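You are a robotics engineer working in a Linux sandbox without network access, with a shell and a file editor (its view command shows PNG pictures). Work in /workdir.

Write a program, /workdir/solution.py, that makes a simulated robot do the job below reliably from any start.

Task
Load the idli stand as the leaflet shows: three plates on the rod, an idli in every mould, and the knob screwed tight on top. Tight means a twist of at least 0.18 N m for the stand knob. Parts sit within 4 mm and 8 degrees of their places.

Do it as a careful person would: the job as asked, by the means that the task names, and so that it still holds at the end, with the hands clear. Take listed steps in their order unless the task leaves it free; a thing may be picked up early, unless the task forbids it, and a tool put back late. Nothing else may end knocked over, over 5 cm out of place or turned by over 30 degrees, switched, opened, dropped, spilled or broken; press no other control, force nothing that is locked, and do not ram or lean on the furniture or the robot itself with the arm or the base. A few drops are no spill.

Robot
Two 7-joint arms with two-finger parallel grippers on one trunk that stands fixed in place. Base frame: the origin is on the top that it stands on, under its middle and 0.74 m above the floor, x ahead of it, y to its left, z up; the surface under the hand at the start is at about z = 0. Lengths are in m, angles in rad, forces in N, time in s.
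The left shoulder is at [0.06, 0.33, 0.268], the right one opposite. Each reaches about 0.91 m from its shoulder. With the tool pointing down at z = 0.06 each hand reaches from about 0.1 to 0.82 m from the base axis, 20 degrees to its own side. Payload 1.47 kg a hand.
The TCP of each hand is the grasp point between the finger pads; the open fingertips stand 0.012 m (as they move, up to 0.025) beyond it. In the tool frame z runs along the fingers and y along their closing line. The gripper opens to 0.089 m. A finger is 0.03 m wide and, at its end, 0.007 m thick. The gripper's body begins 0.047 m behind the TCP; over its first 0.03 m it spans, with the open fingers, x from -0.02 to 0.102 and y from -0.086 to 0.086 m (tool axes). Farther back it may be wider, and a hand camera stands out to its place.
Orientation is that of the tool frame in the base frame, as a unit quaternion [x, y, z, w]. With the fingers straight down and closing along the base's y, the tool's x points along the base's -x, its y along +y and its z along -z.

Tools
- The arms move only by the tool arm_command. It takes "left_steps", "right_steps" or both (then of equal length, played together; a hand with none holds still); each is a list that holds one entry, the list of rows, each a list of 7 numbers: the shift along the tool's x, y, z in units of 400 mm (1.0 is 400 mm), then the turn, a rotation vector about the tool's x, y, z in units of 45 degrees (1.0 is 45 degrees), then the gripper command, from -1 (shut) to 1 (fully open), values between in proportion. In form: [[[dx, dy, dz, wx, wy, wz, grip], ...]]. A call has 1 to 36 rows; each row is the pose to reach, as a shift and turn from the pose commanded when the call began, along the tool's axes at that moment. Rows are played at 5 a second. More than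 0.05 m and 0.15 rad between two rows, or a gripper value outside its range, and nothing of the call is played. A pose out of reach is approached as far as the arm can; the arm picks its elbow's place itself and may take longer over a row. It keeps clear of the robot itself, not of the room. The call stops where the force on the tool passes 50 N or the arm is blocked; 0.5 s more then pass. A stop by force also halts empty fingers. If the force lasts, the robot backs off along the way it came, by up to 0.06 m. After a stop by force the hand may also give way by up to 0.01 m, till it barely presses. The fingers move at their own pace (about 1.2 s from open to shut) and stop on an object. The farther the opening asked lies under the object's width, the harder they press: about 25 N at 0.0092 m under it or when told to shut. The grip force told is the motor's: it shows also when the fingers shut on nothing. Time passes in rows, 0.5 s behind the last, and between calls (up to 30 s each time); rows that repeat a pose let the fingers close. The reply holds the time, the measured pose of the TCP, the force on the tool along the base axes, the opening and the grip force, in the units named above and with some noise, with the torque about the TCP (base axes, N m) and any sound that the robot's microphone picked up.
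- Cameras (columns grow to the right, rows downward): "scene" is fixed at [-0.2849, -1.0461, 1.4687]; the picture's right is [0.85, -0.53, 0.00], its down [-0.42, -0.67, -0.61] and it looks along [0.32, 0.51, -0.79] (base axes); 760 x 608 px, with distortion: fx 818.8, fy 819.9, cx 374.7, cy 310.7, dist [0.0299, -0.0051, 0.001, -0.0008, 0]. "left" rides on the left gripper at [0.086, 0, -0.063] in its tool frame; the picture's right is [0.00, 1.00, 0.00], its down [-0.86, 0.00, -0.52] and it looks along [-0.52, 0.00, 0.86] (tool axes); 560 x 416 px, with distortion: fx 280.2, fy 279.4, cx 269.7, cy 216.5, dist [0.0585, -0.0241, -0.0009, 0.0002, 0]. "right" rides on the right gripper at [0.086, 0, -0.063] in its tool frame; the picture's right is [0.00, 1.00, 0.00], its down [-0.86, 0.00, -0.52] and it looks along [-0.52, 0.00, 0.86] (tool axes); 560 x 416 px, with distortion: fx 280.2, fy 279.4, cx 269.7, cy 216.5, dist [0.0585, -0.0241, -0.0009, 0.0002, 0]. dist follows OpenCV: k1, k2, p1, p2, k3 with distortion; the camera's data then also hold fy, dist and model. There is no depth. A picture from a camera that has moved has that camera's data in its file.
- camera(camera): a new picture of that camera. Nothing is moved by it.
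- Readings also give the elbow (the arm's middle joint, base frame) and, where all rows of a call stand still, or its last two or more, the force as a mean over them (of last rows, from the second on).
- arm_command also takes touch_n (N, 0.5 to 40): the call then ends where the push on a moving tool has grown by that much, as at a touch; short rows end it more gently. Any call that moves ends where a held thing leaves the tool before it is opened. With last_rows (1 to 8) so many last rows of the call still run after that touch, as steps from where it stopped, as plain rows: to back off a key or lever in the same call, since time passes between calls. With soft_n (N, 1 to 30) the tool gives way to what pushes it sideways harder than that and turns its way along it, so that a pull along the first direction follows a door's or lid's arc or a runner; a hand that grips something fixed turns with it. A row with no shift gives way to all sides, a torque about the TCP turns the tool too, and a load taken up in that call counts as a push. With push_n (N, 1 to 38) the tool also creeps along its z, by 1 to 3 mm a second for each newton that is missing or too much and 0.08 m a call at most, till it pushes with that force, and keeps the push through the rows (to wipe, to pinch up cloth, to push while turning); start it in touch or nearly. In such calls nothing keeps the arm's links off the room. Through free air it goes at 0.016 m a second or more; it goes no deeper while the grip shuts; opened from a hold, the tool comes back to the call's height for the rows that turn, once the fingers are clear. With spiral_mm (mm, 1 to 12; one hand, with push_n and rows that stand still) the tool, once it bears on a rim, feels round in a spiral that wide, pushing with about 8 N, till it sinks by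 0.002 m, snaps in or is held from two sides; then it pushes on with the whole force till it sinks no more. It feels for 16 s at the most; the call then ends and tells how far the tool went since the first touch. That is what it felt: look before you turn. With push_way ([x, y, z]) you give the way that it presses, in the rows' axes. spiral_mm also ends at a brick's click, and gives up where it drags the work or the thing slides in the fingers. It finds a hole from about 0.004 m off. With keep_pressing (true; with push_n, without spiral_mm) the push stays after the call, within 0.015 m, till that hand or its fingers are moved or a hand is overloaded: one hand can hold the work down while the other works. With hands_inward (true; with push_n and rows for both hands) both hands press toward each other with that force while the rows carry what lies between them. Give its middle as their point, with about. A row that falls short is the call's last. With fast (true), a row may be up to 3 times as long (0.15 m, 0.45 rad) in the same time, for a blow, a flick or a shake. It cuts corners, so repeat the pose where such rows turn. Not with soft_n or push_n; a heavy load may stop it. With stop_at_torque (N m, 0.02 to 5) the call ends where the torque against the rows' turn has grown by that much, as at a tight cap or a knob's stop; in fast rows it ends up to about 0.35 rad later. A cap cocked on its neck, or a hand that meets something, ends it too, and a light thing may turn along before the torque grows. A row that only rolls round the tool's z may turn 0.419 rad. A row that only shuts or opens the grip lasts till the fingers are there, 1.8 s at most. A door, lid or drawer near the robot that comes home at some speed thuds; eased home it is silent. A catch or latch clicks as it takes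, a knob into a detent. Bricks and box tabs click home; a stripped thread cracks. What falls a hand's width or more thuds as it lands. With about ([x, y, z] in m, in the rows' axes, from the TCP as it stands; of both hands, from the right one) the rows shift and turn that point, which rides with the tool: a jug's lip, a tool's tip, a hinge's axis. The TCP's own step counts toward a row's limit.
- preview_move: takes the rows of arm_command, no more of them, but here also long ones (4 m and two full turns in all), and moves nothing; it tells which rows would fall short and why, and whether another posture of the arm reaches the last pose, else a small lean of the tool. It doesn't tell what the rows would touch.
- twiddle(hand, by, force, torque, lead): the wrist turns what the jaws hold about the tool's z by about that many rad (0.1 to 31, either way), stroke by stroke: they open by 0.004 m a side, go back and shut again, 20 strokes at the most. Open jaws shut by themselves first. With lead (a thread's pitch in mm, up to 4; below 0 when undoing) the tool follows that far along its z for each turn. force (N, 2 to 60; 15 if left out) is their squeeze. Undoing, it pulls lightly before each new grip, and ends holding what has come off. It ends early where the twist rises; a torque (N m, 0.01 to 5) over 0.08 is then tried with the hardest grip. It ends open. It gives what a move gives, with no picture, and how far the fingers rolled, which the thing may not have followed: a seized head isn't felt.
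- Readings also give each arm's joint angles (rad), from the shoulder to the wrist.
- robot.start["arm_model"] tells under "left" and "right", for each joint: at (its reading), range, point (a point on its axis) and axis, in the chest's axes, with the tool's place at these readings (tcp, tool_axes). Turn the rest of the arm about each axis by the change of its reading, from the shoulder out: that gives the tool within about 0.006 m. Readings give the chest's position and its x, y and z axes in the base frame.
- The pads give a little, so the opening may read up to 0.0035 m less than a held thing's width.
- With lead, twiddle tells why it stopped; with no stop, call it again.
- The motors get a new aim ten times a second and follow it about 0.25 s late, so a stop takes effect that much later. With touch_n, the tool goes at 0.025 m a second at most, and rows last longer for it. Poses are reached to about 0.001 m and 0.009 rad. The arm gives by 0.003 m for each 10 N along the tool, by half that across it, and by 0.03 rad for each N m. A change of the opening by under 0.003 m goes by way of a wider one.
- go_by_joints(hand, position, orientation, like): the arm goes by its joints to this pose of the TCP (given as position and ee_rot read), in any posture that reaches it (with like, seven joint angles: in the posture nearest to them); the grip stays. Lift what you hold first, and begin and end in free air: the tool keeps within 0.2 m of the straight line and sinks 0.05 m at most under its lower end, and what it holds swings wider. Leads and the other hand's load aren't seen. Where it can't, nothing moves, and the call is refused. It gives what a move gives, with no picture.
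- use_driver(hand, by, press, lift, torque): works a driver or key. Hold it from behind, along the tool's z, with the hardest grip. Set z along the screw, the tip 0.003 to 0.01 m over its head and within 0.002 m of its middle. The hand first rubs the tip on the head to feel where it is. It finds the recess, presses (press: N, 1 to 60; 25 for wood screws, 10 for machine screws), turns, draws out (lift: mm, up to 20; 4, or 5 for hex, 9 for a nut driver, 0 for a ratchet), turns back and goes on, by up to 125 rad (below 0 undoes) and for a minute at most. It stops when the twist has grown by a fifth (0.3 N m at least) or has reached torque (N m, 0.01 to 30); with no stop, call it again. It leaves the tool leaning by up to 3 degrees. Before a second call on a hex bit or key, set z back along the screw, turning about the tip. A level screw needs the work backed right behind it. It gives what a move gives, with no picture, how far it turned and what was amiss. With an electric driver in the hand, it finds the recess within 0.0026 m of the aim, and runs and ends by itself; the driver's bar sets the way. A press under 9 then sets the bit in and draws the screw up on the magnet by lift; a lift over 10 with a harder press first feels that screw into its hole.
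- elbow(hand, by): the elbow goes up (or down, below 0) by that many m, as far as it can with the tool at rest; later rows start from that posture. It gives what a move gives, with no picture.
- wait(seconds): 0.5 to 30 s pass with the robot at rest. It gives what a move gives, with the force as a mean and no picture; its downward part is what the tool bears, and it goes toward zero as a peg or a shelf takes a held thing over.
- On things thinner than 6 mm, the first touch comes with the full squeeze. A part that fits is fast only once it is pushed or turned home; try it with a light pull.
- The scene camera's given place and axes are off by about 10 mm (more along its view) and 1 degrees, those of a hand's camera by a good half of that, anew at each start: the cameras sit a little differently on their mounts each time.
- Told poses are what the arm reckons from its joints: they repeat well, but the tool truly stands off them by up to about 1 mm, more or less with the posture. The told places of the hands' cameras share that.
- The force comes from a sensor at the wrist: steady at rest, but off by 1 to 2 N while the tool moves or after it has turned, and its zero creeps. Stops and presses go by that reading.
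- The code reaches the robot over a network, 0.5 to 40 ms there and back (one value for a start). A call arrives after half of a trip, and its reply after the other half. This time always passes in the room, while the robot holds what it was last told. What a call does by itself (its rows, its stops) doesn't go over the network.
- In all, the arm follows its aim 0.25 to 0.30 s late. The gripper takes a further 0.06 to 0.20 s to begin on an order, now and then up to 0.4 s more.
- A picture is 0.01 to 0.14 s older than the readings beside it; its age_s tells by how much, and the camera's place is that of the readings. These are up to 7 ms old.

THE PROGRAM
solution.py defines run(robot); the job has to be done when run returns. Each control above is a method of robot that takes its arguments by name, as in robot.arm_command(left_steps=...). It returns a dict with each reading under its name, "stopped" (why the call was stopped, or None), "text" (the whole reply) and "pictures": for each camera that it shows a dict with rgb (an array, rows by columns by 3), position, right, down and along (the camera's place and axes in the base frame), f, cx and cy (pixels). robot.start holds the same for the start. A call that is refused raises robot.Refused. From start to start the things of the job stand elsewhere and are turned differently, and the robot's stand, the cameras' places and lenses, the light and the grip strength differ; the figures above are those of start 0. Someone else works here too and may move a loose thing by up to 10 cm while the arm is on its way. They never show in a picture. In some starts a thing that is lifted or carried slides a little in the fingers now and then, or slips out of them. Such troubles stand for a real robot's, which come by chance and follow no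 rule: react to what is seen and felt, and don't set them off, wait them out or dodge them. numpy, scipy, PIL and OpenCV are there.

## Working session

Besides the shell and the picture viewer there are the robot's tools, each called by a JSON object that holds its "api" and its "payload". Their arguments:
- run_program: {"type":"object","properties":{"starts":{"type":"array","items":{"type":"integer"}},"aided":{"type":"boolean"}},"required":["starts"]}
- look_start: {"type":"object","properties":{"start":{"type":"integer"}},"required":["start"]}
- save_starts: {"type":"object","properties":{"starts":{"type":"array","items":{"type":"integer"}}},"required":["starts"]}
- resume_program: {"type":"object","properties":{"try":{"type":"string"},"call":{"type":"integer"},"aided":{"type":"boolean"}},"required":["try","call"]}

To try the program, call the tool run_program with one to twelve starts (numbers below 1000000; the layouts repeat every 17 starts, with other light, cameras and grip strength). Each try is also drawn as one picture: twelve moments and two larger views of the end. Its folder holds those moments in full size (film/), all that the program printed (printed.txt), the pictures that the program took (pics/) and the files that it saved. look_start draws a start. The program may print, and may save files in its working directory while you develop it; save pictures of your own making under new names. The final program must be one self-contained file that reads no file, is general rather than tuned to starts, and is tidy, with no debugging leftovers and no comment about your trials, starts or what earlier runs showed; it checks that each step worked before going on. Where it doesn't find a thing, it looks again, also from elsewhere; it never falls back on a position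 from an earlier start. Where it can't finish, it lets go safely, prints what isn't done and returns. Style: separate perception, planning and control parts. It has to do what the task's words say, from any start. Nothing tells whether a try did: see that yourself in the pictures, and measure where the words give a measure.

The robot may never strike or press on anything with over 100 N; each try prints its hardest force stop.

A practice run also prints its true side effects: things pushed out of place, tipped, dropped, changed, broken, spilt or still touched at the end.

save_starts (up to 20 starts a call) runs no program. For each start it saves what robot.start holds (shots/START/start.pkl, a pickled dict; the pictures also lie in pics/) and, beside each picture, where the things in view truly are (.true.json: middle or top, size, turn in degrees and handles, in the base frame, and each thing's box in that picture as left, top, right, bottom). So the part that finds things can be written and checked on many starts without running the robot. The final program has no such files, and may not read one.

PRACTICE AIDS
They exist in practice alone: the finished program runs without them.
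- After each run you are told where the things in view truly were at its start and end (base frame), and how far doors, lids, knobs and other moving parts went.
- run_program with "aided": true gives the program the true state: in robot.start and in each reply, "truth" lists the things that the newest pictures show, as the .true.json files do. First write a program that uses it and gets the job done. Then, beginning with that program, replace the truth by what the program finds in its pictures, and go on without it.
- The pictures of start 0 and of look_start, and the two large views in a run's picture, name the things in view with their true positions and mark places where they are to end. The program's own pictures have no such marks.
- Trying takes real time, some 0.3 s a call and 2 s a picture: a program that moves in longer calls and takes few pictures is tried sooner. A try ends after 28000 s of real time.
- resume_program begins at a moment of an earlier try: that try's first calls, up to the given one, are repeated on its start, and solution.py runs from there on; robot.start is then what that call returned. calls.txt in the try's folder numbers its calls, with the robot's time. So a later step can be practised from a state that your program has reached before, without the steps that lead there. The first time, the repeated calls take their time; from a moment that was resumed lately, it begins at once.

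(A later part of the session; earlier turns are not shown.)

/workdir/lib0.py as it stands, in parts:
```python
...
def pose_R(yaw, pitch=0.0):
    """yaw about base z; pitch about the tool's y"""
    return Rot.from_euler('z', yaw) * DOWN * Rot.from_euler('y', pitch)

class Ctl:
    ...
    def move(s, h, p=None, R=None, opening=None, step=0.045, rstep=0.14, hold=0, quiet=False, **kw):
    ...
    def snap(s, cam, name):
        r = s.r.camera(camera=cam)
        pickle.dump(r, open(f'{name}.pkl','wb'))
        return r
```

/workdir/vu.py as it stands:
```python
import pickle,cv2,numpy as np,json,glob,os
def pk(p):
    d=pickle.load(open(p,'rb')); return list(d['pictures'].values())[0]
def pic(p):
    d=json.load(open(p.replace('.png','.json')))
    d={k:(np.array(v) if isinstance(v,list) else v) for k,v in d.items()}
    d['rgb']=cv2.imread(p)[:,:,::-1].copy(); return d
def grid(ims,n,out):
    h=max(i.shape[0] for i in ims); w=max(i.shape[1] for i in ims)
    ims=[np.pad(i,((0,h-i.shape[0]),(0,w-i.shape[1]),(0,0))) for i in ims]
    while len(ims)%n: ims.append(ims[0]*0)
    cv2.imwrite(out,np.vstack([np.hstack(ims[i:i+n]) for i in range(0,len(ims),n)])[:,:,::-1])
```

View /workdir/v/a.png

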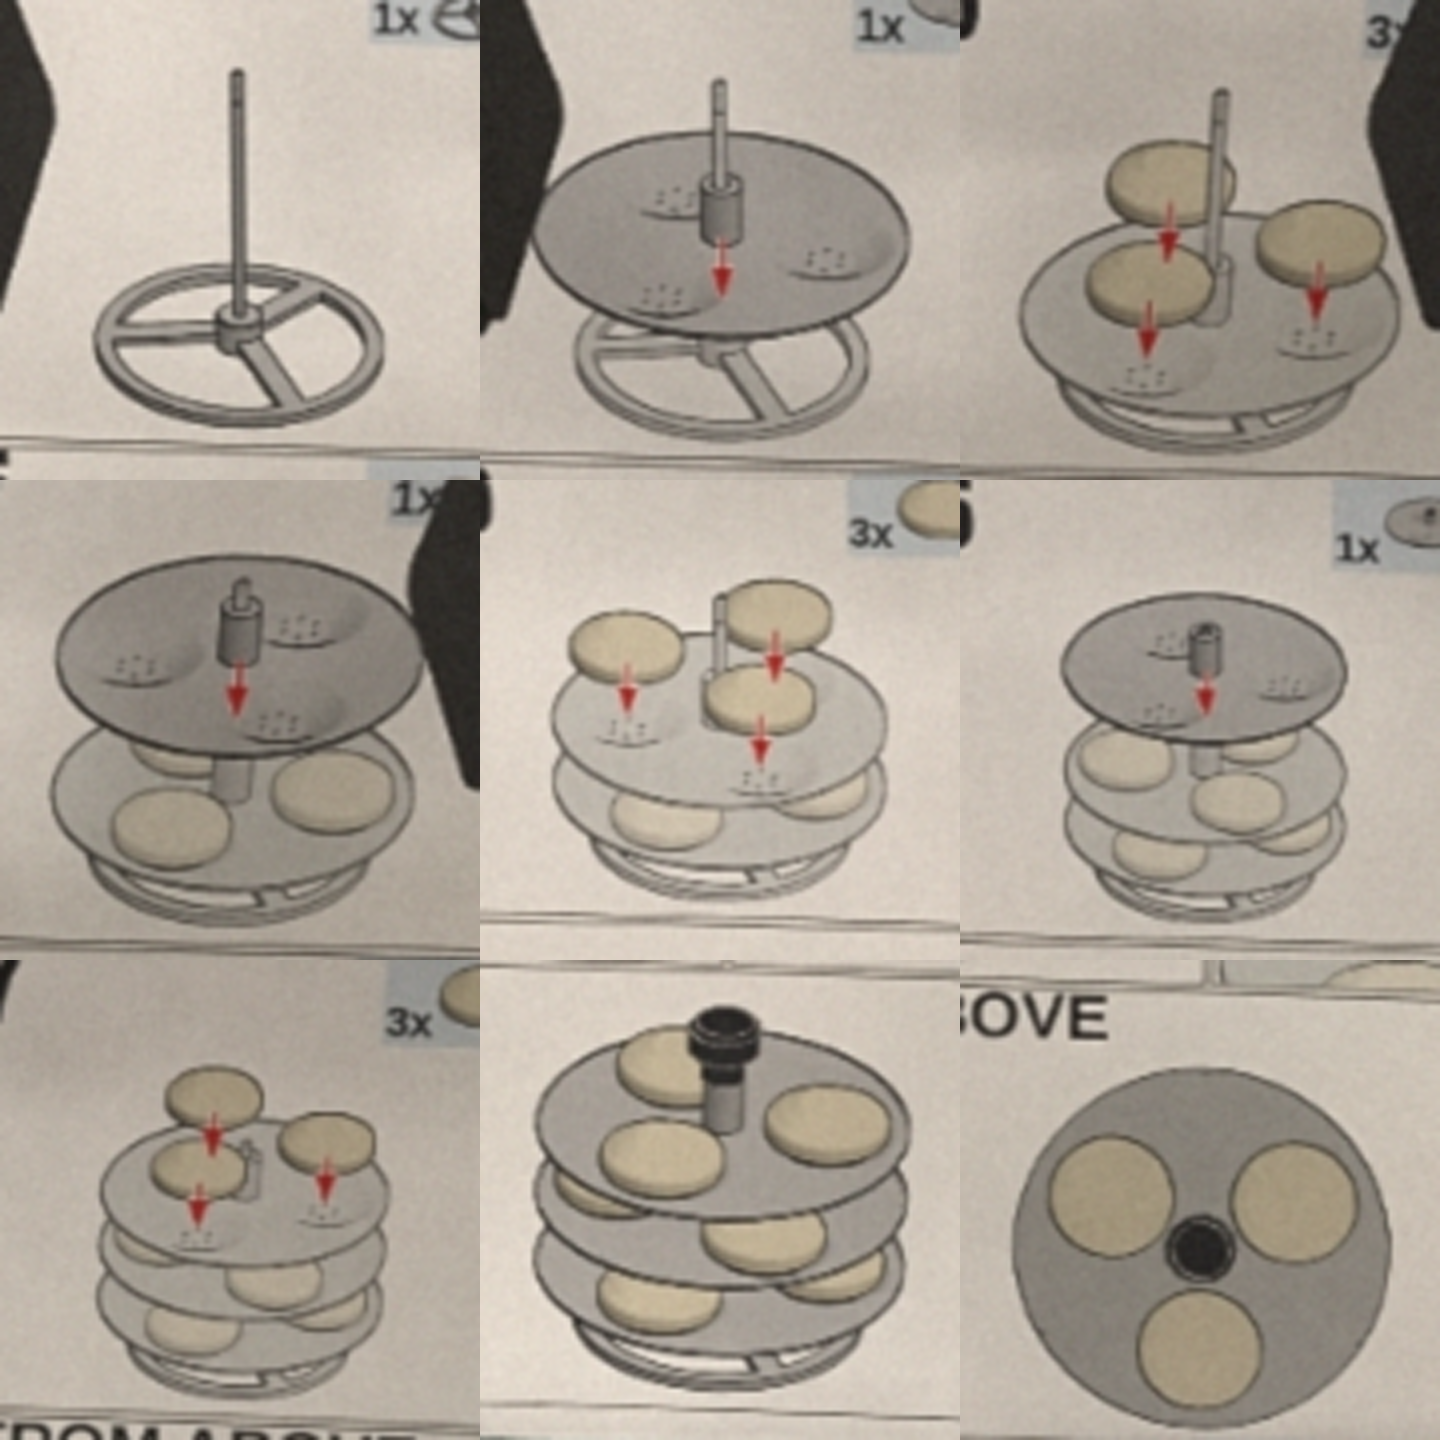

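```bash
cd /workdir
cat > kin.py <<'E'
import numpy as np
from scipy.spatial.transform import Rotation as Rot
def rodrigues(a, t):
    K=np.array([[0,-a[2],a[1]],[a[2],0,-a[0]],[-a[1],a[0],0]])
    return np.eye(3)+np.sin(t)*K+(1-np.cos(t))*K@K
class Kin:
    def __init__(s, start, h):
        m=start['arm_model'][h]; s.at=np.array(m['at']); s.rng=np.array(m['range'])
        c=np.array([0,0,start['chest position'][2]])
        s.pt=np.array(m['point'])+c; s.ax=np.array(m['axis']); s.ax/=np.linalg.norm(s.ax,axis=1)[:,None]
        s.tcp=np.array(m['tcp'])+c; s.R0=Rot.from_matrix(np.array(m['tool_axes']).T).as_matrix()
    def fk(s,q):
        R=np.eye(3); t=np.zeros(3); P=[];A=[]
        for i in range(7):
            P.append(R@s.pt[i]+t); A.append(R@s.ax[i])
            Ri=rodrigues(s.ax[i],q[i]-s.at[i]); t=t+R@(s.pt[i]-Ri@s.pt[i]); R=R@Ri
        return R@s.tcp+t, R@s.R0, np.array(P), np.array(A)
    def ik(s,p,R,q0,n=60):
        q=np.array(q0,float)
        for _ in range(n):
            x,Rx,P,A=s.fk(q)
            e=np.r_[p-x,0.3*Rot.from_matrix(R@Rx.T).as_rotvec()]
            J=np.vstack([np.cross(A,x-P).T,0.3*A.T])
            Ji=J.T@np.linalg.inv(J@J.T+1e-4*np.eye(6))
            z=np.zeros(7); z[2]=-0.3*q[2]; z[4]=-0.3*q[4]
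            d=Ji@e+(np.eye(7)-np.linalg.pinv(J)@J)@z
            q=np.clip(q+d*min(1,0.4/np.abs(d).max()),s.rng[:,0],s.rng[:,1])
        return q,np.linalg.norm(e)
E
python3 - <<'E'
import pickle,numpy as np
from kin import *; from lib0 import *
np.set_printoptions(precision=3,suppress=True)
d=pickle.load(open('shots/0/start.pkl','rb'))
for h in('left','right'):
    k=Kin(d,h); print(k.fk(np.zeros(7)))
for s in range(17):
    d=pickle.load(open(f'shots/{s}/start.pkl','rb')); p=d['pictures']['left']; q=d['pictures']['right']
    R=Rot.from_quat(d['left_ee_rot']).inv()
    print(s,d['left_joint angles'],d['right_joint angles'],p['f'],p['cx'],p['cy'],p['dist'][:2],q['f'],R.apply(p['position']-d['left_position'])*1000,R.apply(p['along']),p['rgb'].shape)
k=Kin(d,'right')
for r in (0.12,0.16,0.2,0.25,0.3,0.5,0.7,0.75):
    for t in (0,0.3,0.55):
        q,e=k.ik(np.array([0.06+r,-0.33,0.03]),pose_R(np.pi,-t).as_matrix(),[0,0,0,2,0,1,0])
        print(r,t,q,round(e,4))
E
```

```text
(array([-0.041,  0.33 ,  1.151]), array([[-1., -0., -0.],
       [ 0., -1., -0.],
       [-0., -0.,  1.]]), array([[ 0.06 ,  0.33 ,  0.268],
       [ 0.06 ,  0.33 ,  0.268],
       [ 0.06 ,  0.33 ,  0.561],
       [ 0.113,  0.33 ,  0.561],
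       [ 0.035,  0.33 ,  0.904],
       [ 0.035,  0.33 ,  0.904],
       [-0.041,  0.33 ,  1.001]]), array([[ 0.,  0., -1.],
       [-0.,  1.,  0.],
       [-0., -0., -1.],
       [-0.,  1.,  0.],
       [ 0.,  0., -1.],
       [-0.,  1.,  0.],
       [ 0.,  0., -1.]]))
(array([-0.041, -0.33 ,  1.151]), array([[-1.,  0., -0.],
       [-0., -1., -0.],
       [-0., -0.,  1.]]), array([[ 0.06 , -0.33 ,  0.268],
       [ 0.06 , -0.33 ,  0.268],
       [ 0.06 , -0.33 ,  0.561],
       [ 0.112, -0.33 ,  0.561],
       [ 0.035, -0.33 ,  0.904],
       [ 0.035, -0.33 ,  0.904],
       [-0.041, -0.33 ,  1.001]]), array([[ 0.,  0.,  1.],
       [-0.,  1.,  0.],
       [ 0., -0.,  1.],
       [-0.,  1., -0.],
       [ 0.,  0.,  1.],
       [-0.,  1.,  0.],
       [-0., -0.,  1.]]))
0 [0.761, 0.047, 0.077, 1.695, -0.003, 1.4, -2.302] [-1.018, -0.469, 0.749, 2.196, 0.323, 1.316, 2.733] 280.2 269.7 216.5 [ 0.059 -0.024] 280.2 [ 85.8   0.7 -63.8] [-0.518 -0.001  0.856] (416, 560, 3)
1 [0.571, 0.307, 0.237, 1.667, -0.077, 1.178, -2.314] [-0.838, -0.637, 0.469, 2.274, 0.274, 1.456, 2.658] 280.2 269.7 216.5 [ 0.059 -0.024] 280.2 [ 85.727  -0.2   -63.629] [-0.519 -0.001  0.855] (416, 560, 3)
2 [0.695, -0.225, -0.237, 2.077, -0.051, 1.285, -2.66] [1.616, -0.532, -1.105, 2.15, -0.492, 1.286, -2.421] 280.2 269.7 216.5 [ 0.059 -0.024] 280.2 [ 86.053   0.516 -63.557] [-0.52   0.002  0.854] (416, 560, 3)
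3 [0.754, -0.284, -0.106, 2.04, -0.03, 1.384, -2.482] [1.333, -0.675, -0.784, 2.21, -0.461, 1.461, -2.416] 280.2 269.7 216.5 [ 0.059 -0.024] 280.2 [ 86.6     0.173 -63.4  ] [-0.517 -0.     0.856] (416, 560, 3)
4 [-1.131, -0.23, 0.824, 2.08, 0.178, 1.222, 2.759] [0.513, 0.148, 0.188, 1.709, -0.028, 1.288, -2.435] 280.2 269.7 216.5 [ 0.059 -0.024] 280.2 [ 86.874   0.153 -63.474] [-0.517 -0.001  0.856] (416, 560, 3)
5 [0.686, -0.291, -0.26, 2.112, -0.077, 1.314, -2.683] [1.073, -0.56, -0.433, 2.229, -0.227, 1.435, -2.409] 280.2 269.7 216.5 [ 0.059 -0.024] 280.2 [ 86.626   0.473 -63.327] [-0.518  0.001  0.856] (416, 560, 3)
6 [0.452, 0.042, 0.159, 1.922, -0.007, 1.176, -2.529] [1.234, -0.691, -0.941, 2.3, -0.559, 1.333, -2.574] 280.2 269.7 216.5 [ 0.059 -0.024] 280.2 [ 85.373   0.5   -63.671] [-0.516  0.     0.856] (416, 560, 3)
7 [0.801, 0.131, 0.098, 1.667, -0.012, 1.346, -2.239] [-1.531, -0.262, -0.014, 1.965, -0.007, 1.442, 1.599] 280.2 269.7 216.5 [ 0.059 -0.024] 280.2 [ 86.599   0.573 -63.5  ] [-0.516  0.     0.857] (416, 560, 3)
8 [0.209, 0.061, 0.283, 1.904, -0.019, 1.178, -2.641] [1.267, -0.958, -0.665, 2.213, -0.538, 1.742, -2.4] 280.2 269.7 216.5 [ 0.059 -0.024] 280.2 [ 85.801  -0.428 -63.5  ] [-0.517  0.     0.856] (416, 560, 3)
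9 [0.777, -0.293, -0.133, 2.142, -0.04, 1.29, -2.48] [1.346, -0.581, -1.21, 2.079, -0.557, 1.33, -2.796] 280.2 269.7 216.5 [ 0.059 -0.024] 280.2 [ 85.501  -0.329 -63.6  ] [-0.518 -0.001  0.855] (416, 560, 3)
10 [0.464, -0.033, 0.091, 1.995, 0.002, 1.18, -2.588] [1.236, -0.705, -1.03, 2.241, -0.604, 1.358, -2.663] 280.2 269.7 216.5 [ 0.059 -0.024] 280.2 [ 86.2    -0.474 -63.101] [-0.517 -0.     0.856] (416, 560, 3)
11 [0.913, -0.503, -0.754, 2.3, -0.356, 1.243, -2.798] [0.503, 0.014, 0.082, 1.969, -0.002, 1.161, -2.557] 280.2 269.7 216.5 [ 0.059 -0.024] 280.2 [ 86.6  -0.7 -63.8] [-0.516 -0.001  0.857] (416, 560, 3)
12 [0.63, 0.29, 0.173, 1.59, -0.051, 1.267, -2.332] [-1.087, -0.41, 0.49, 2.225, 0.197, 1.288, 2.456] 280.2 269.7 216.5 [ 0.059 -0.024] 280.2 [ 86.1  -0.5 -63.6] [-0.518  0.     0.855] (416, 560, 3)
13 [1.063, -0.553, -0.415, 2.178, -0.216, 1.478, -2.417] [0.646, -0.211, 0.026, 2.005, 0.005, 1.347, -2.471] 280.2 269.7 216.5 [ 0.059 -0.024] 280.2 [ 86.973   0.027 -63.674] [-0.517 -0.     0.856] (416, 560, 3)
14 [0.429, 0.148, 0.281, 1.655, -0.042, 1.344, -2.424] [-1.183, -0.34, 0.759, 1.995, 0.237, 1.401, 2.651] 280.2 269.7 216.5 [ 0.059 -0.024] 280.2 [ 86.5  -0.7 -63.5] [-0.518  0.001  0.855] (416, 560, 3)
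15 [0.653, -0.386, -0.29, 2.281, -0.113, 1.234, -2.723] [0.845, -0.339, -0.206, 2.122, -0.07, 1.351, -2.475] 280.2 269.7 216.5 [ 0.059 -0.024] 280.2 [ 86.428   0.527 -63.127] [-0.518  0.001  0.855] (416, 560, 3)
16 [0.691, -0.19, -0.23, 2.169, -0.047, 1.159, -2.658] [1.246, -0.534, -1.04, 2.136, -0.469, 1.325, -2.744] 280.2 269.7 216.5 [ 0.059 -0.024] 280.2 [ 86.    0.4 -63.5] [-0.516  0.     0.856] (416, 560, 3)
0.12 0 [-0.001 -2.025 -0.     3.159 -0.     1.88  -0.001] 0.1435
0.12 0.3 [-0.001 -0.625  0.     3.159 -0.     0.866 -0.   ] 0.0269
0.12 0.55 [-0.    -0.249  0.     2.988 -0.     0.953 -0.   ] 0.0
0.16 0 [-0.001 -1.105  0.     3.159  0.     0.871 -0.001] 0.1385
0.16 0.3 [-0.    -0.393  0.     3.065 -0.     0.769 -0.   ] 0.0
0.16 0.55 [-0.    -0.114  0.     2.854 -0.     0.952 -0.   ] 0.0
0.2 0 [-0.    -0.515  0.     3.159 -0.     0.464 -0.   ] 0.0229
0.2 0.3 [-0.    -0.23   0.     2.932 -0.     0.739 -0.   ] 0.0
0.2 0.55 [-0.     0.002 -0.     2.717 -0.     0.972 -0.   ] 0.0
0.25 0 [-0.    -0.27   0.     3.023 -0.     0.389 -0.   ] 0.0
0.25 0.3 [-0.    -0.067  0.     2.763 -0.     0.746 -0.   ] 0.0
0.25 0.55 [-0.     0.134 -0.     2.542 -0.     1.016 -0.   ] 0.0
0.3 0 [-0.    -0.1   -0.     2.855  0.     0.387 -0.   ] 0.0
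0.3 0.3 [-0.     0.073 -0.     2.59  -0.     0.779 -0.   ] 0.0
0.3 0.55 [-0.     0.258 -0.     2.359 -0.     1.074 -0.   ] 0.0
0.5 0 [-0.     0.414  0.     2.125  0.     0.602 -0.   ] 0.0
0.5 0.3 [-0.     0.593  0.     1.784  0.     1.065 -0.   ] 0.0
0.5 0.55 [-0.     0.807  0.     1.436  0.     1.449 -0.   ] 0.0
0.7 0 [-0.     1.077  0.     0.957  0.     1.107 -0.   ] 0.0
0.7 0.3 [-0.     1.295  0.     0.527  0.     1.601 -0.   ] 0.0524
0.7 0.55 [-0.     1.331 -0.     0.477  0.     1.833 -0.   ] 0.1103
0.75 0 [-0.     1.289  0.     0.571  0.     1.274 -0.   ] 0.027
0.75 0.3 [-0.     1.31  -0.     0.503  0.     1.589 -0.   ] 0.098
0.75 0.55 [-0.     1.338 -0.     0.461  0.     1.808 -0.   ] 0.1533
```

```bash
cd /workdir; cat >> lib0.py <<'E'
    def joint(s, h, p, R):
        k = Kin(s.r.start if 'arm_model' in s.r.start else s.model, h); sg = 1 if h=='right' else -1
        az = np.arctan2(p[1]-k.pt[0][1], p[0]-k.pt[0][0]); best=None
        for q7 in (-2,0,2):
            q,e = k.ik(np.array(p), R.as_matrix(), [sg*az,0,0,2,0,1,q7])
            c=e*100+abs(q[2])+abs(q[4])
            if best is None or c<best[0]: best=(c,q,e)
        try:
            r = s.r.go_by_joints(hand=h, position=[float(x) for x in p], orientation=[float(x) for x in R.as_quat()], like=[float(x) for x in best[1]])
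        except s.r.Refused as ex:
            print('REFUSED',h,p,ex); return None
        s.last=r; s.p[h]=np.array(p,float); s.R[h]=R
        print(h,'J t',r['time_s'],'err',np.round((np.array(r[h+'_position'])-p)*1000,1),'like',np.round(best[1],2),'got',r[h+'_joint angles'],r['stopped'])
        return r
    def view(s, h, target, dist, yaw, pitch, name):
        R=pose_R(yaw,pitch); p=np.array(target)-R.apply(np.array([0.086,0,-0.063])+dist*np.array([-0.517,0,0.856]))
        if s.joint(h,p,R): 
            s.r.wait(seconds=0.5)
            r=s.r.camera(camera=h); r['reading']=s.r.wait(seconds=0.5); r['cmd']=(p,R.as_quat())
            pickle.dump(r, open(f'{name}.pkl','wb'))
E
cat kin.py lib0.py > solution.py; cat >> solution.py <<'E'

def run(robot):
    c = Ctl(robot); pi=np.pi
    for i in range(4):
        p=robot.camera(camera='left')['pictures']['left']; w=robot.wait(seconds=0.5); print(p['position'],p['right'],p['along'],w['left_position'],w['left_ee_rot'])
    c.joint('right',[0.3,-0.5,0.3],pose_R(pi,0))
    c.joint('left',[0.35,0.2,0.3],pose_R(0.6,0))
    n=0
    for yaw,pitch,d in [(1.0,0,0.2),(1.0,0.54,0.16),(2.1,0,0.17),(pi,0,0.17),(pi,0.54,0.2),(pi,0.54,0.4),(4.3,0,0.17),(5.5,0,0.17),(5.5,0.3,0.25),(pi,-0.3,0.22)]:
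        c.view('left',[0.332,0.44,0.02],d,yaw,pitch,f'p{n}'); n+=1
    c.move('left',opening=0.089)
    c.view('left',[0.332,0.44,0.02],0.27,pi,-0.65,f'p{n}')
    c.joint('left',[0.35,0.3,0.3],pose_R(pi,0))
    n=0
    for yaw,pitch,d in [(pi,0,0.2),(pi,0.54,0.2),(4.3,0,0.2),(2,0,0.2),(1,0,0.2),(0,0,0.2),(0,0.54,0.2)]:
        c.view('left',[0.268,-0.02,0.10],d,yaw,pitch,f'f{n}'); n+=1
    c.view('left',[0.268,-0.02,0.09],0.22,-1.9,-0.45,f'f{n}'); n+=1
    c.joint('left',[0.35,0.1,0.3],pose_R(-1.9,0))
    n=0
    for yaw,pitch,d in [(-1.9,0,0.2),(-1.6,-0.5,0.19),(-1.9,0,0.2),(-1.9,0.54,0.16)]:
        c.view('left',[0.426,-0.087,0.02],d,yaw,pitch,f'k{n}'); n+=1
    c.joint('left',[0.4,0.0,0.3],pose_R(-1.9,0))
    n=0
    for yaw,pitch,d in [(pi,-0.3,0.3),(pi+0.5,-0.3,0.3),(pi-0.4,-0.3,0.33),(pi,0,0.35)]:
        c.view('left',[0.03,0,0.15],d,yaw,pitch,f'm{n}'); n+=1
    c.joint('left',[0.35,0.25,0.35],pose_R(-1.9,0))
    # right gripper seen by the left camera
    n=0
    for yaw,op in [(pi,0.089),(pi/2,0.089),(pi/2,0.056),(pi/2,0.03),(pi/2,0.018),(pi/2,0.0),(3*pi/2,0.07)]:
        c.joint('right',[0.35,-0.15,0.22],pose_R(yaw,0)); c.move('right',opening=op)
        c.view('left',[0.35,-0.15,0.28],0.26,-pi/2,-1.03,f'g{n}'); c.snap('right',f'gr{n}'); n+=1
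E
```

```text
(no output)
```

{"api": "run_program", "payload": {"starts": [0], "aided": true}}

```text
start 0: the program ran to its end; ended at 179 s after 172 calls; force stops 0; side effects: none; picture: runs/003_start0/film.png
truly, at the start (base frame, m): idli stand foot middle [0.268, -0.02, 0.072], turned -90.0 degrees; idli plate middle [0.208, 0.181, 0.019], turned -87.0 degrees; frozen idli middle [0.303, -0.144, 0.015], turned -125.0 degrees; frozen idli middle [0.222, -0.345, 0.017], turned -17.0 degrees; frozen idli middle [0.121, -0.448, 0.013], turned -23.0 degrees; idli plate middle [0.501, 0.182, 0.019], turned -34.0 degrees; frozen idli middle [0.402, -0.497, 0.013], turned -97.0 degrees; frozen idli middle [0.282, -0.486, 0.013], turned 162.0 degrees; idli plate middle [0.332, 0.44, 0.019], turned 45.0 degrees; frozen idli middle [0.268, -0.246, 0.017], turned 95.0 degrees; frozen idli middle [0.358, -0.252, 0.017], turned -118.0 degrees; frozen idli middle [0.396, -0.368, 0.017], turned -90.0 degrees; stand knob middle [0.426, -0.087, 0.015], turned -158.0 degrees; steel tray middle [0.318, -0.29, 0.005], turned -90.0 degrees; idli stand leaflet middle [0.603, -0.165, 0.133], turned -92.0 degrees
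truly, at the end (base frame, m): idli stand foot middle [0.268, -0.02, 0.072], turned -90.0 degrees; idli plate middle [0.208, 0.181, 0.019], turned -87.0 degrees; frozen idli middle [0.303, -0.144, 0.015], turned -125.0 degrees; frozen idli middle [0.222, -0.345, 0.017], turned -17.0 degrees; frozen idli middle [0.121, -0.448, 0.013], turned -23.0 degrees; frozen idli middle [0.402, -0.497, 0.013], turned -97.0 degrees; frozen idli middle [0.112, -0.091, 0.013], turned 107.0 degrees; frozen idli middle [0.282, -0.486, 0.013], turned 162.0 degrees; idli plate middle [0.332, 0.44, 0.019], turned 45.0 degrees; frozen idli middle [0.268, -0.246, 0.017], turned 95.0 degrees; frozen idli middle [0.358, -0.252, 0.017], turned -118.0 degrees; frozen idli middle [0.396, -0.368, 0.017], turned -90.0 degrees; stand knob middle [0.426, -0.087, 0.015], turned -158.0 degrees; steel tray middle [0.318, -0.29, 0.005], turned -90.0 degrees; idli stand leaflet middle [0.603, -0.165, 0.133], turned -92.0 degrees
 0.316, 0.417, 1.963] None
right J t 149.8 err [ 0.2 -0.2 -0.6] like [ 0.56 -0.43  0.    2.48  0.    1.09  2.13] got [0.51, -0.429, 0.042, 2.482, 0.019, 1.087, 2.108] None
right t 151.2 pos [0.3502, -0.1502, 0.2194] err [ 0.2 -0.2 -0.6] rot [-0. -0.  0.] F [0.2, 0.9, 4.5] M [-0.21, -0.02, -0.05] op 0.056 0.0 q [0.51, -0.429, 0.042, 2.482, 0.019, 1.087, 2.108] None []
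left J t 152.0 err [ 0.8  0.2 -0.1] like [ 1.56 -0.87 -0.88  2.65  0.33  0.42  1.96] got [1.562, -0.871, -0.888, 2.648, 0.316, 0.417, 1.963] None
right J t 155.0 err [ 0.2 -0.2 -0.6] like [ 0.56 -0.43  0.    2.48  0.    1.09  2.13] got [0.51, -0.429, 0.042, 2.482, 0.019, 1.087, 2.108] None
right t 156.2 pos [0.3503, -0.1502, 0.2205] err [ 0.3 -0.2  0.5] rot [ 0.08 -0.08  0.  ] F [-0.2, 0.5, 4.3] M [-0.17, -0.08, -0.06] op 0.0301 0.1 q [0.51, -0.431, 0.042, 2.48, 0.019, 1.091, 2.108] None []
left J t 157.1 err [ 0.7  0.1 -0.1] like [ 1.56 -0.87 -0.88  2.65  0.33  0.42  1.96] got [1.562, -0.871, -0.888, 2.648, 0.316, 0.417, 1.963] None
right J t 160.1 err [ 0.3 -0.2  0.4] like [ 0.56 -0.43  0.    2.48  0.    1.09  2.13] got [0.51, -0.431, 0.042, 2.48, 0.019, 1.091, 2.108] None
right t 161.2 pos [0.3503, -0.1502, 0.2204] err [ 0.3 -0.2  0.4] rot [ 0.16 -0.    0.  ] F [-0.4, 0.8, 4.5] M [-0.21, -0.12, -0.06] op 0.0179 0.1 q [0.51, -0.431, 0.042, 2.48, 0.019, 1.091, 2.108] None []
left J t 162.1 err [ 0.7  0.2 -0.1] like [ 1.56 -0.87 -0.88  2.65  0.33  0.42  1.96] got [1.562, -0.871, -0.888, 2.648, 0.316, 0.417, 1.963] None
right J t 165.1 err [ 0.3 -0.2  0.4] like [ 0.56 -0.43  0.    2.48  0.    1.09  2.13] got [0.51, -0.431, 0.042, 2.48, 0.019, 1.091, 2.108] None
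right t 166.3 pos [0.3503, -0.1502, 0.2204] err [ 0.3 -0.2  0.4] rot [ 0.16 -0.    0.  ] F [-0.3, 0.9, 4.4] M [-0.23, -0.1, -0.05] op 0.0 20.1 q [0.51, -0.431, 0.042, 2.48, 0.019, 1.091, 2.108] None []
left J t 167.1 err [ 0.7  0.2 -0.1] like [ 1.56 -0.87 -0.88  2.65  0.33  0.42  1.96] got [1.562, -0.871, -0.888, 2.648, 0.316, 0.417, 1.963] None
right J t 173.6 err [ 0.4 -0.1  0. ] like [ 0.56 -0.43 -0.    2.48  0.    1.09 -1.02] got [0.569, -0.429, -0.012, 2.48, -0.007, 1.089, -1.007] None
right t 175.6 pos [0.3502, -0.15, 0.2199] err [ 0.2  0.  -0.1] rot [-0.   -0.16 -0.08] F [-0.2, 0.8, 4.6] M [-0.21, -0.08, -0.05] op 0.0694 0.0 q [0.569, -0.429, -0.012, 2.48, -0.007, 1.089, -1.007] None []
left J t 176.4 err [ 0.7  0.2 -0.1] like [ 1.56 -0.87 -0.88  2.65  0.33  0.42  1.96] got [1.562, -0.871, -0.888, 2.648, 0.316, 0.417, 1.963] None
```

```bash
cd /workdir; cut -c1-170 runs/003_start0/printed.txt | head -42; python3 -c "
from vu import *
R='runs/003_start0/'
grid([pk(R+f'g{i}.pkl')['rgb'][::-1,::-1] for i in (0,1,2,4,5,6)]+[pk(R+f'gr{i}.pkl')['rgb'] for i in (2,4,5)],3,'v/a.png')
grid([pk(f)['rgb'][::-1,::-1] for f in [R+n+'.pkl' for n in 'p9 p10 f7 k1 k3 m0 m1 m2 m3'.split()] if os.path.exists(f)],3,'v/b.png')
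"
```

```text
[ 0.3041 -0.0351  0.3932] [ 8.e-04  1.e+00 -2.e-04] [ 5.176e-01 -6.000e-04 -8.557e-01] [0.39, -0.0359, 0.3294] [0.0, 1.0, 0.0, 0.0]
[ 0.3042 -0.0352  0.3932] [ 4.e-04  1.e+00 -4.e-04] [ 5.177e-01 -5.000e-04 -8.556e-01] [0.39, -0.0359, 0.3294] [0.0, 1.0, 0.0, 0.0]
[ 0.3041 -0.0352  0.3932] [ 4.e-04  1.e+00 -4.e-04] [ 5.177e-01 -6.000e-04 -8.556e-01] [0.39, -0.0358, 0.3294] [0.0, 1.0, 0.0, 0.0]
[ 0.3042 -0.0352  0.3932] [ 3.e-04  1.e+00 -4.e-04] [ 5.177e-01 -5.000e-04 -8.556e-01] [0.39, -0.0358, 0.3294] [0.0, 1.0, 0.0, 0.0]
right J t 8.9 err [-0.1  0.   0.6] like [-0.62 -0.64 -0.    2.4   0.    1.38 -0.62] got [-0.595, -0.641, -0.017, 2.396, -0.007, 1.384, -0.606] None
left J t 10.5 err [-0.4  0.8 -0.3] like [ 0.42 -0.55 -0.    2.34  0.    1.35 -2.12] got [0.44, -0.555, -0.014, 2.342, -0.009, 1.354, -2.112] None
left J t 12.2 err [-0.4  0.1 -0.1] like [-0.35 -0.53 -0.    2.84  0.    0.83 -2.49] got [-0.37, -0.531, 0.023, 2.838, 0.016, 0.834, -2.506] None
left J t 16.0 err [ 0.2 -0.2 -0.4] like [-0.62  0.16  0.03  2.3   0.22  1.19 -2.87] got [-0.565, 0.164, -0.026, 2.297, 0.225, 1.192, -2.876] None
left J t 20.5 err [-0.2  0.  -0.7] like [-0.38 -0.39 -0.    2.83  0.    0.71 -1.42] got [-0.375, -0.396, -0.003, 2.831, 0.0, 0.705, -1.422] None
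left J t 24.6 err [ 0.2  0.  -0.1] like [-0.38 -0.39 -0.    2.82  0.    0.71 -0.38] got [-0.398, -0.389, 0.017, 2.822, 0.009, 0.707, -0.386] None
left J t 30.2 err [-0.7  0.2  0.2] like [-0.58 -1.32 -0.24  3.16  0.16  0.69 -0.8 ] got [0.745, -1.208, -0.899, 2.993, 1.878, -0.888, -2.323] None
left J t 35.5 err [ 0.1 -0.5  0. ] like [-0.43 -1.26 -0.18  2.78  0.1   1.15 -0.55] got [-0.422, -1.258, -0.183, 2.775, 0.098, 1.145, -0.543] None
left J t 39.9 err [ 0.3  0.1 -0.1] like [-0.39 -0.39 -0.    2.82  0.    0.71  0.77] got [-0.394, -0.387, 0.005, 2.82, 0.007, 0.71, 0.764] None
left J t 44.2 err [ 0.  -0.2 -0.1] like [-0.39 -0.4  -0.    2.83  0.    0.71  1.97] got [-0.421, -0.401, 0.031, 2.833, 0.023, 0.709, 1.953] None
left J t 47.6 err [-0.1 -0.1  0.4] like [-0.3  -0.42  0.09  2.59 -0.23  1.14  2.26] got [-0.305, -0.422, 0.101, 2.592, -0.229, 1.14, 2.255] None
left J t 53.3 err [ 0.3  0.7 -0.3] like [-0.27 -0.03  0.    2.34 -0.09  1.12 -0.22] got [-0.194, -0.024, -0.077, 2.334, -0.091, 1.126, -0.216] None
left t 56.2 pos [0.3957, 0.4406, 0.1313] err [ 0.2  0.6 -0.2] rot [0.15 0.06 0.21] F [2.6, 1.1, 4.0] M [-0.16, 0.21, 0.05] op 0.089 0.0 q [-0.194, -0.026, -0.077, 2.334, 
left J t 57.8 err [ 0.4 -0.4  0.1] like [-0.16  0.52 -0.04  1.67 -0.1   1.6  -0.17] got [-0.147, 0.515, -0.052, 1.669, -0.098, 1.593, -0.173] None
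left J t 62.1 err [-0.2 -0.1 -0.8] like [ 0.1  -0.65 -0.    2.4   0.    1.39  0.1 ] got [0.098, -0.651, 0.005, 2.407, 0.002, 1.384, 0.103] None
left J t 64.7 err [ 0.1  0.2 -0.2] like [ 1.   -0.15 -0.    2.27  0.    1.03  1.  ] got [0.949, -0.155, 0.047, 2.269, 0.009, 1.028, 0.993] None
left J t 69.2 err [ 0.2 -0.   0.2] like [ 1.14 -0.32  0.22  2.53 -0.6   0.9   1.73] got [1.094, -0.328, 0.265, 2.529, -0.579, 0.892, 1.714] None
left J t 72.8 err [ 0.3 -0.4 -0.3] like [ 1.   -0.22 -0.    2.33  0.    1.03  2.16] got [0.911, -0.213, 0.082, 2.327, 0.023, 1.033, 2.143] None
left J t 78.3 err [ 0.4  0.1 -0.2] like [ 1.04 -0.13  0.    2.24  0.    1.03 -0.1 ] got [1.049, -0.124, -0.009, 2.238, -0.003, 1.031, -0.098] None
left J t 82.3 err [-0.4 -0.3 -0.3] like [ 1.07 -0.16 -0.    2.27  0.    1.03 -1.07] got [1.105, -0.157, -0.028, 2.272, -0.009, 1.025, -1.058] None
left J t 86.4 err [-0.1  0.1 -0.5] like [ 1.07 -0.21 -0.    2.33  0.    1.03 -2.07] got [1.086, -0.215, -0.012, 2.328, -0.002, 1.026, -2.066] None
left J t 89.8 err [ 0.1 -0.4  0.2] like [ 0.7   0.19  0.05  1.89  0.35  1.47 -2.49] got [0.707, 0.194, 0.052, 1.89, 0.353, 1.473, -2.489] None
left J t 97.4 err [ 0.2 -0.6 -0.1] like [ 0.93 -0.45 -0.26  2.65  0.44  0.81  1.64] got [0.906, -0.442, -0.239, 2.648, 0.45, 0.815, 1.628] None
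left J t 100.9 err [ 0.1  0.2 -0.2] like [ 0.67 -0.37 -0.    2.2   0.    1.31  1.91] got [0.665, -0.374, 0.002, 2.204, 0.003, 1.306, 1.906] None
left J t 102.6 err [ 0.2 -0.2 -0.2] like [0.82 0.36 0.   1.87 0.   0.91 2.06] got [0.81, 0.361, 0.014, 1.871, -0.005, 0.911, 2.065] None
left J t 106.4 err [ 0.4  0.2 -0.3] like [0.44 0.21 0.26 2.28 0.81 0.47 1.52] got [0.447, 0.211, 0.251, 2.281, 0.819, 0.469, 1.518] None
left J t 110.3 err [ 0.4 -0.7 -0.2] like [0.82 0.36 0.   1.87 0.   0.91 2.06] got [0.801, 0.365, 0.024, 1.864, -0.009, 0.916, 2.075] None
left J t 114.0 err [ 0.1 -0.4 -0.1] like [ 1.19  0.83 -0.18  1.29 -0.27  1.41  2.37] got [1.192, 0.829, -0.187, 1.285, -0.269, 1.408, 2.374] None
left J t 117.9 err [-0.1  0.   0.1] like [ 0.77 -0.02  0.    1.86  0.    1.3   2.01] got [0.792, -0.023, -0.021, 1.861, -0.003, 1.3, 2.012] None
left J t 119.8 err [-0.1  0.2  0.1] like [ 1.2  -0.37 -0.08  2.16  0.24  1.48  1.09] got [1.152, -0.368, -0.035, 2.157, 0.255, 1.491, 1.082] None
left J t 123.3 err [-0.5 -0.2 -0.5] like [ 1.24 -0.72 -0.14  2.43  0.21  1.41  1.6 ] got [1.176, -0.716, -0.094, 2.431, 0.239, 1.414, 1.569] None
left J t 127.3 err [-0.1 -0.8 -0.5] like [ 1.2  -0.1  -0.02  1.83  0.21  1.63  0.77] got [1.164, -0.091, 0.014, 1.822, 0.209, 1.63, 0.764] None
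left J t 130.9 err [0.1 0.5 0.7] like [ 1.38 -0.46 -0.    2.02  0.    1.58  1.38] got [1.316, -0.454, 0.042, 2.016, 0.021, 1.583, 1.356] None
left J t 135.1 err [ 0.2  0.7 -0.4] like [ 0.27 -0.6  -0.    2.23  0.    1.51  1.51] got [0.237, -0.597, 0.017, 2.229, 0.016, 1.511, 1.496] None
right J t 137.4 err [ 0.3  0.1 -0.5] like [ 0.56 -0.43 -0.    2.48  0.    1.09  0.56] got [0.538, -0.428, 0.017, 2.48, 0.007, 1.091, 0.548] None
right t 138.2 pos [0.3505, -0.1504, 0.2196] err [ 0.5 -0.4 -0.4] rot [-0. -0.  0.] F [-0.4, 1.2, 6.2] M [-0.31, -0.13, -0.06] op 0.089 0.0 q [0.536, -0.428, 0.016, 2.48, 
left J t 140.5 err [ 0.8 -0.  -0.3] like [ 1.56 -0.87 -0.88  2.65  0.33  0.42  1.96] got [1.564, -0.871, -0.888, 2.648, 0.316, 0.417, 1.963] None
right J t 145.2 err [ 0.2 -0.2 -0.6] like [ 0.56 -0.43  0.    2.48  0.    1.09  2.13] got [0.51, -0.429, 0.042, 2.482, 0.019, 1.087, 2.11] None
```

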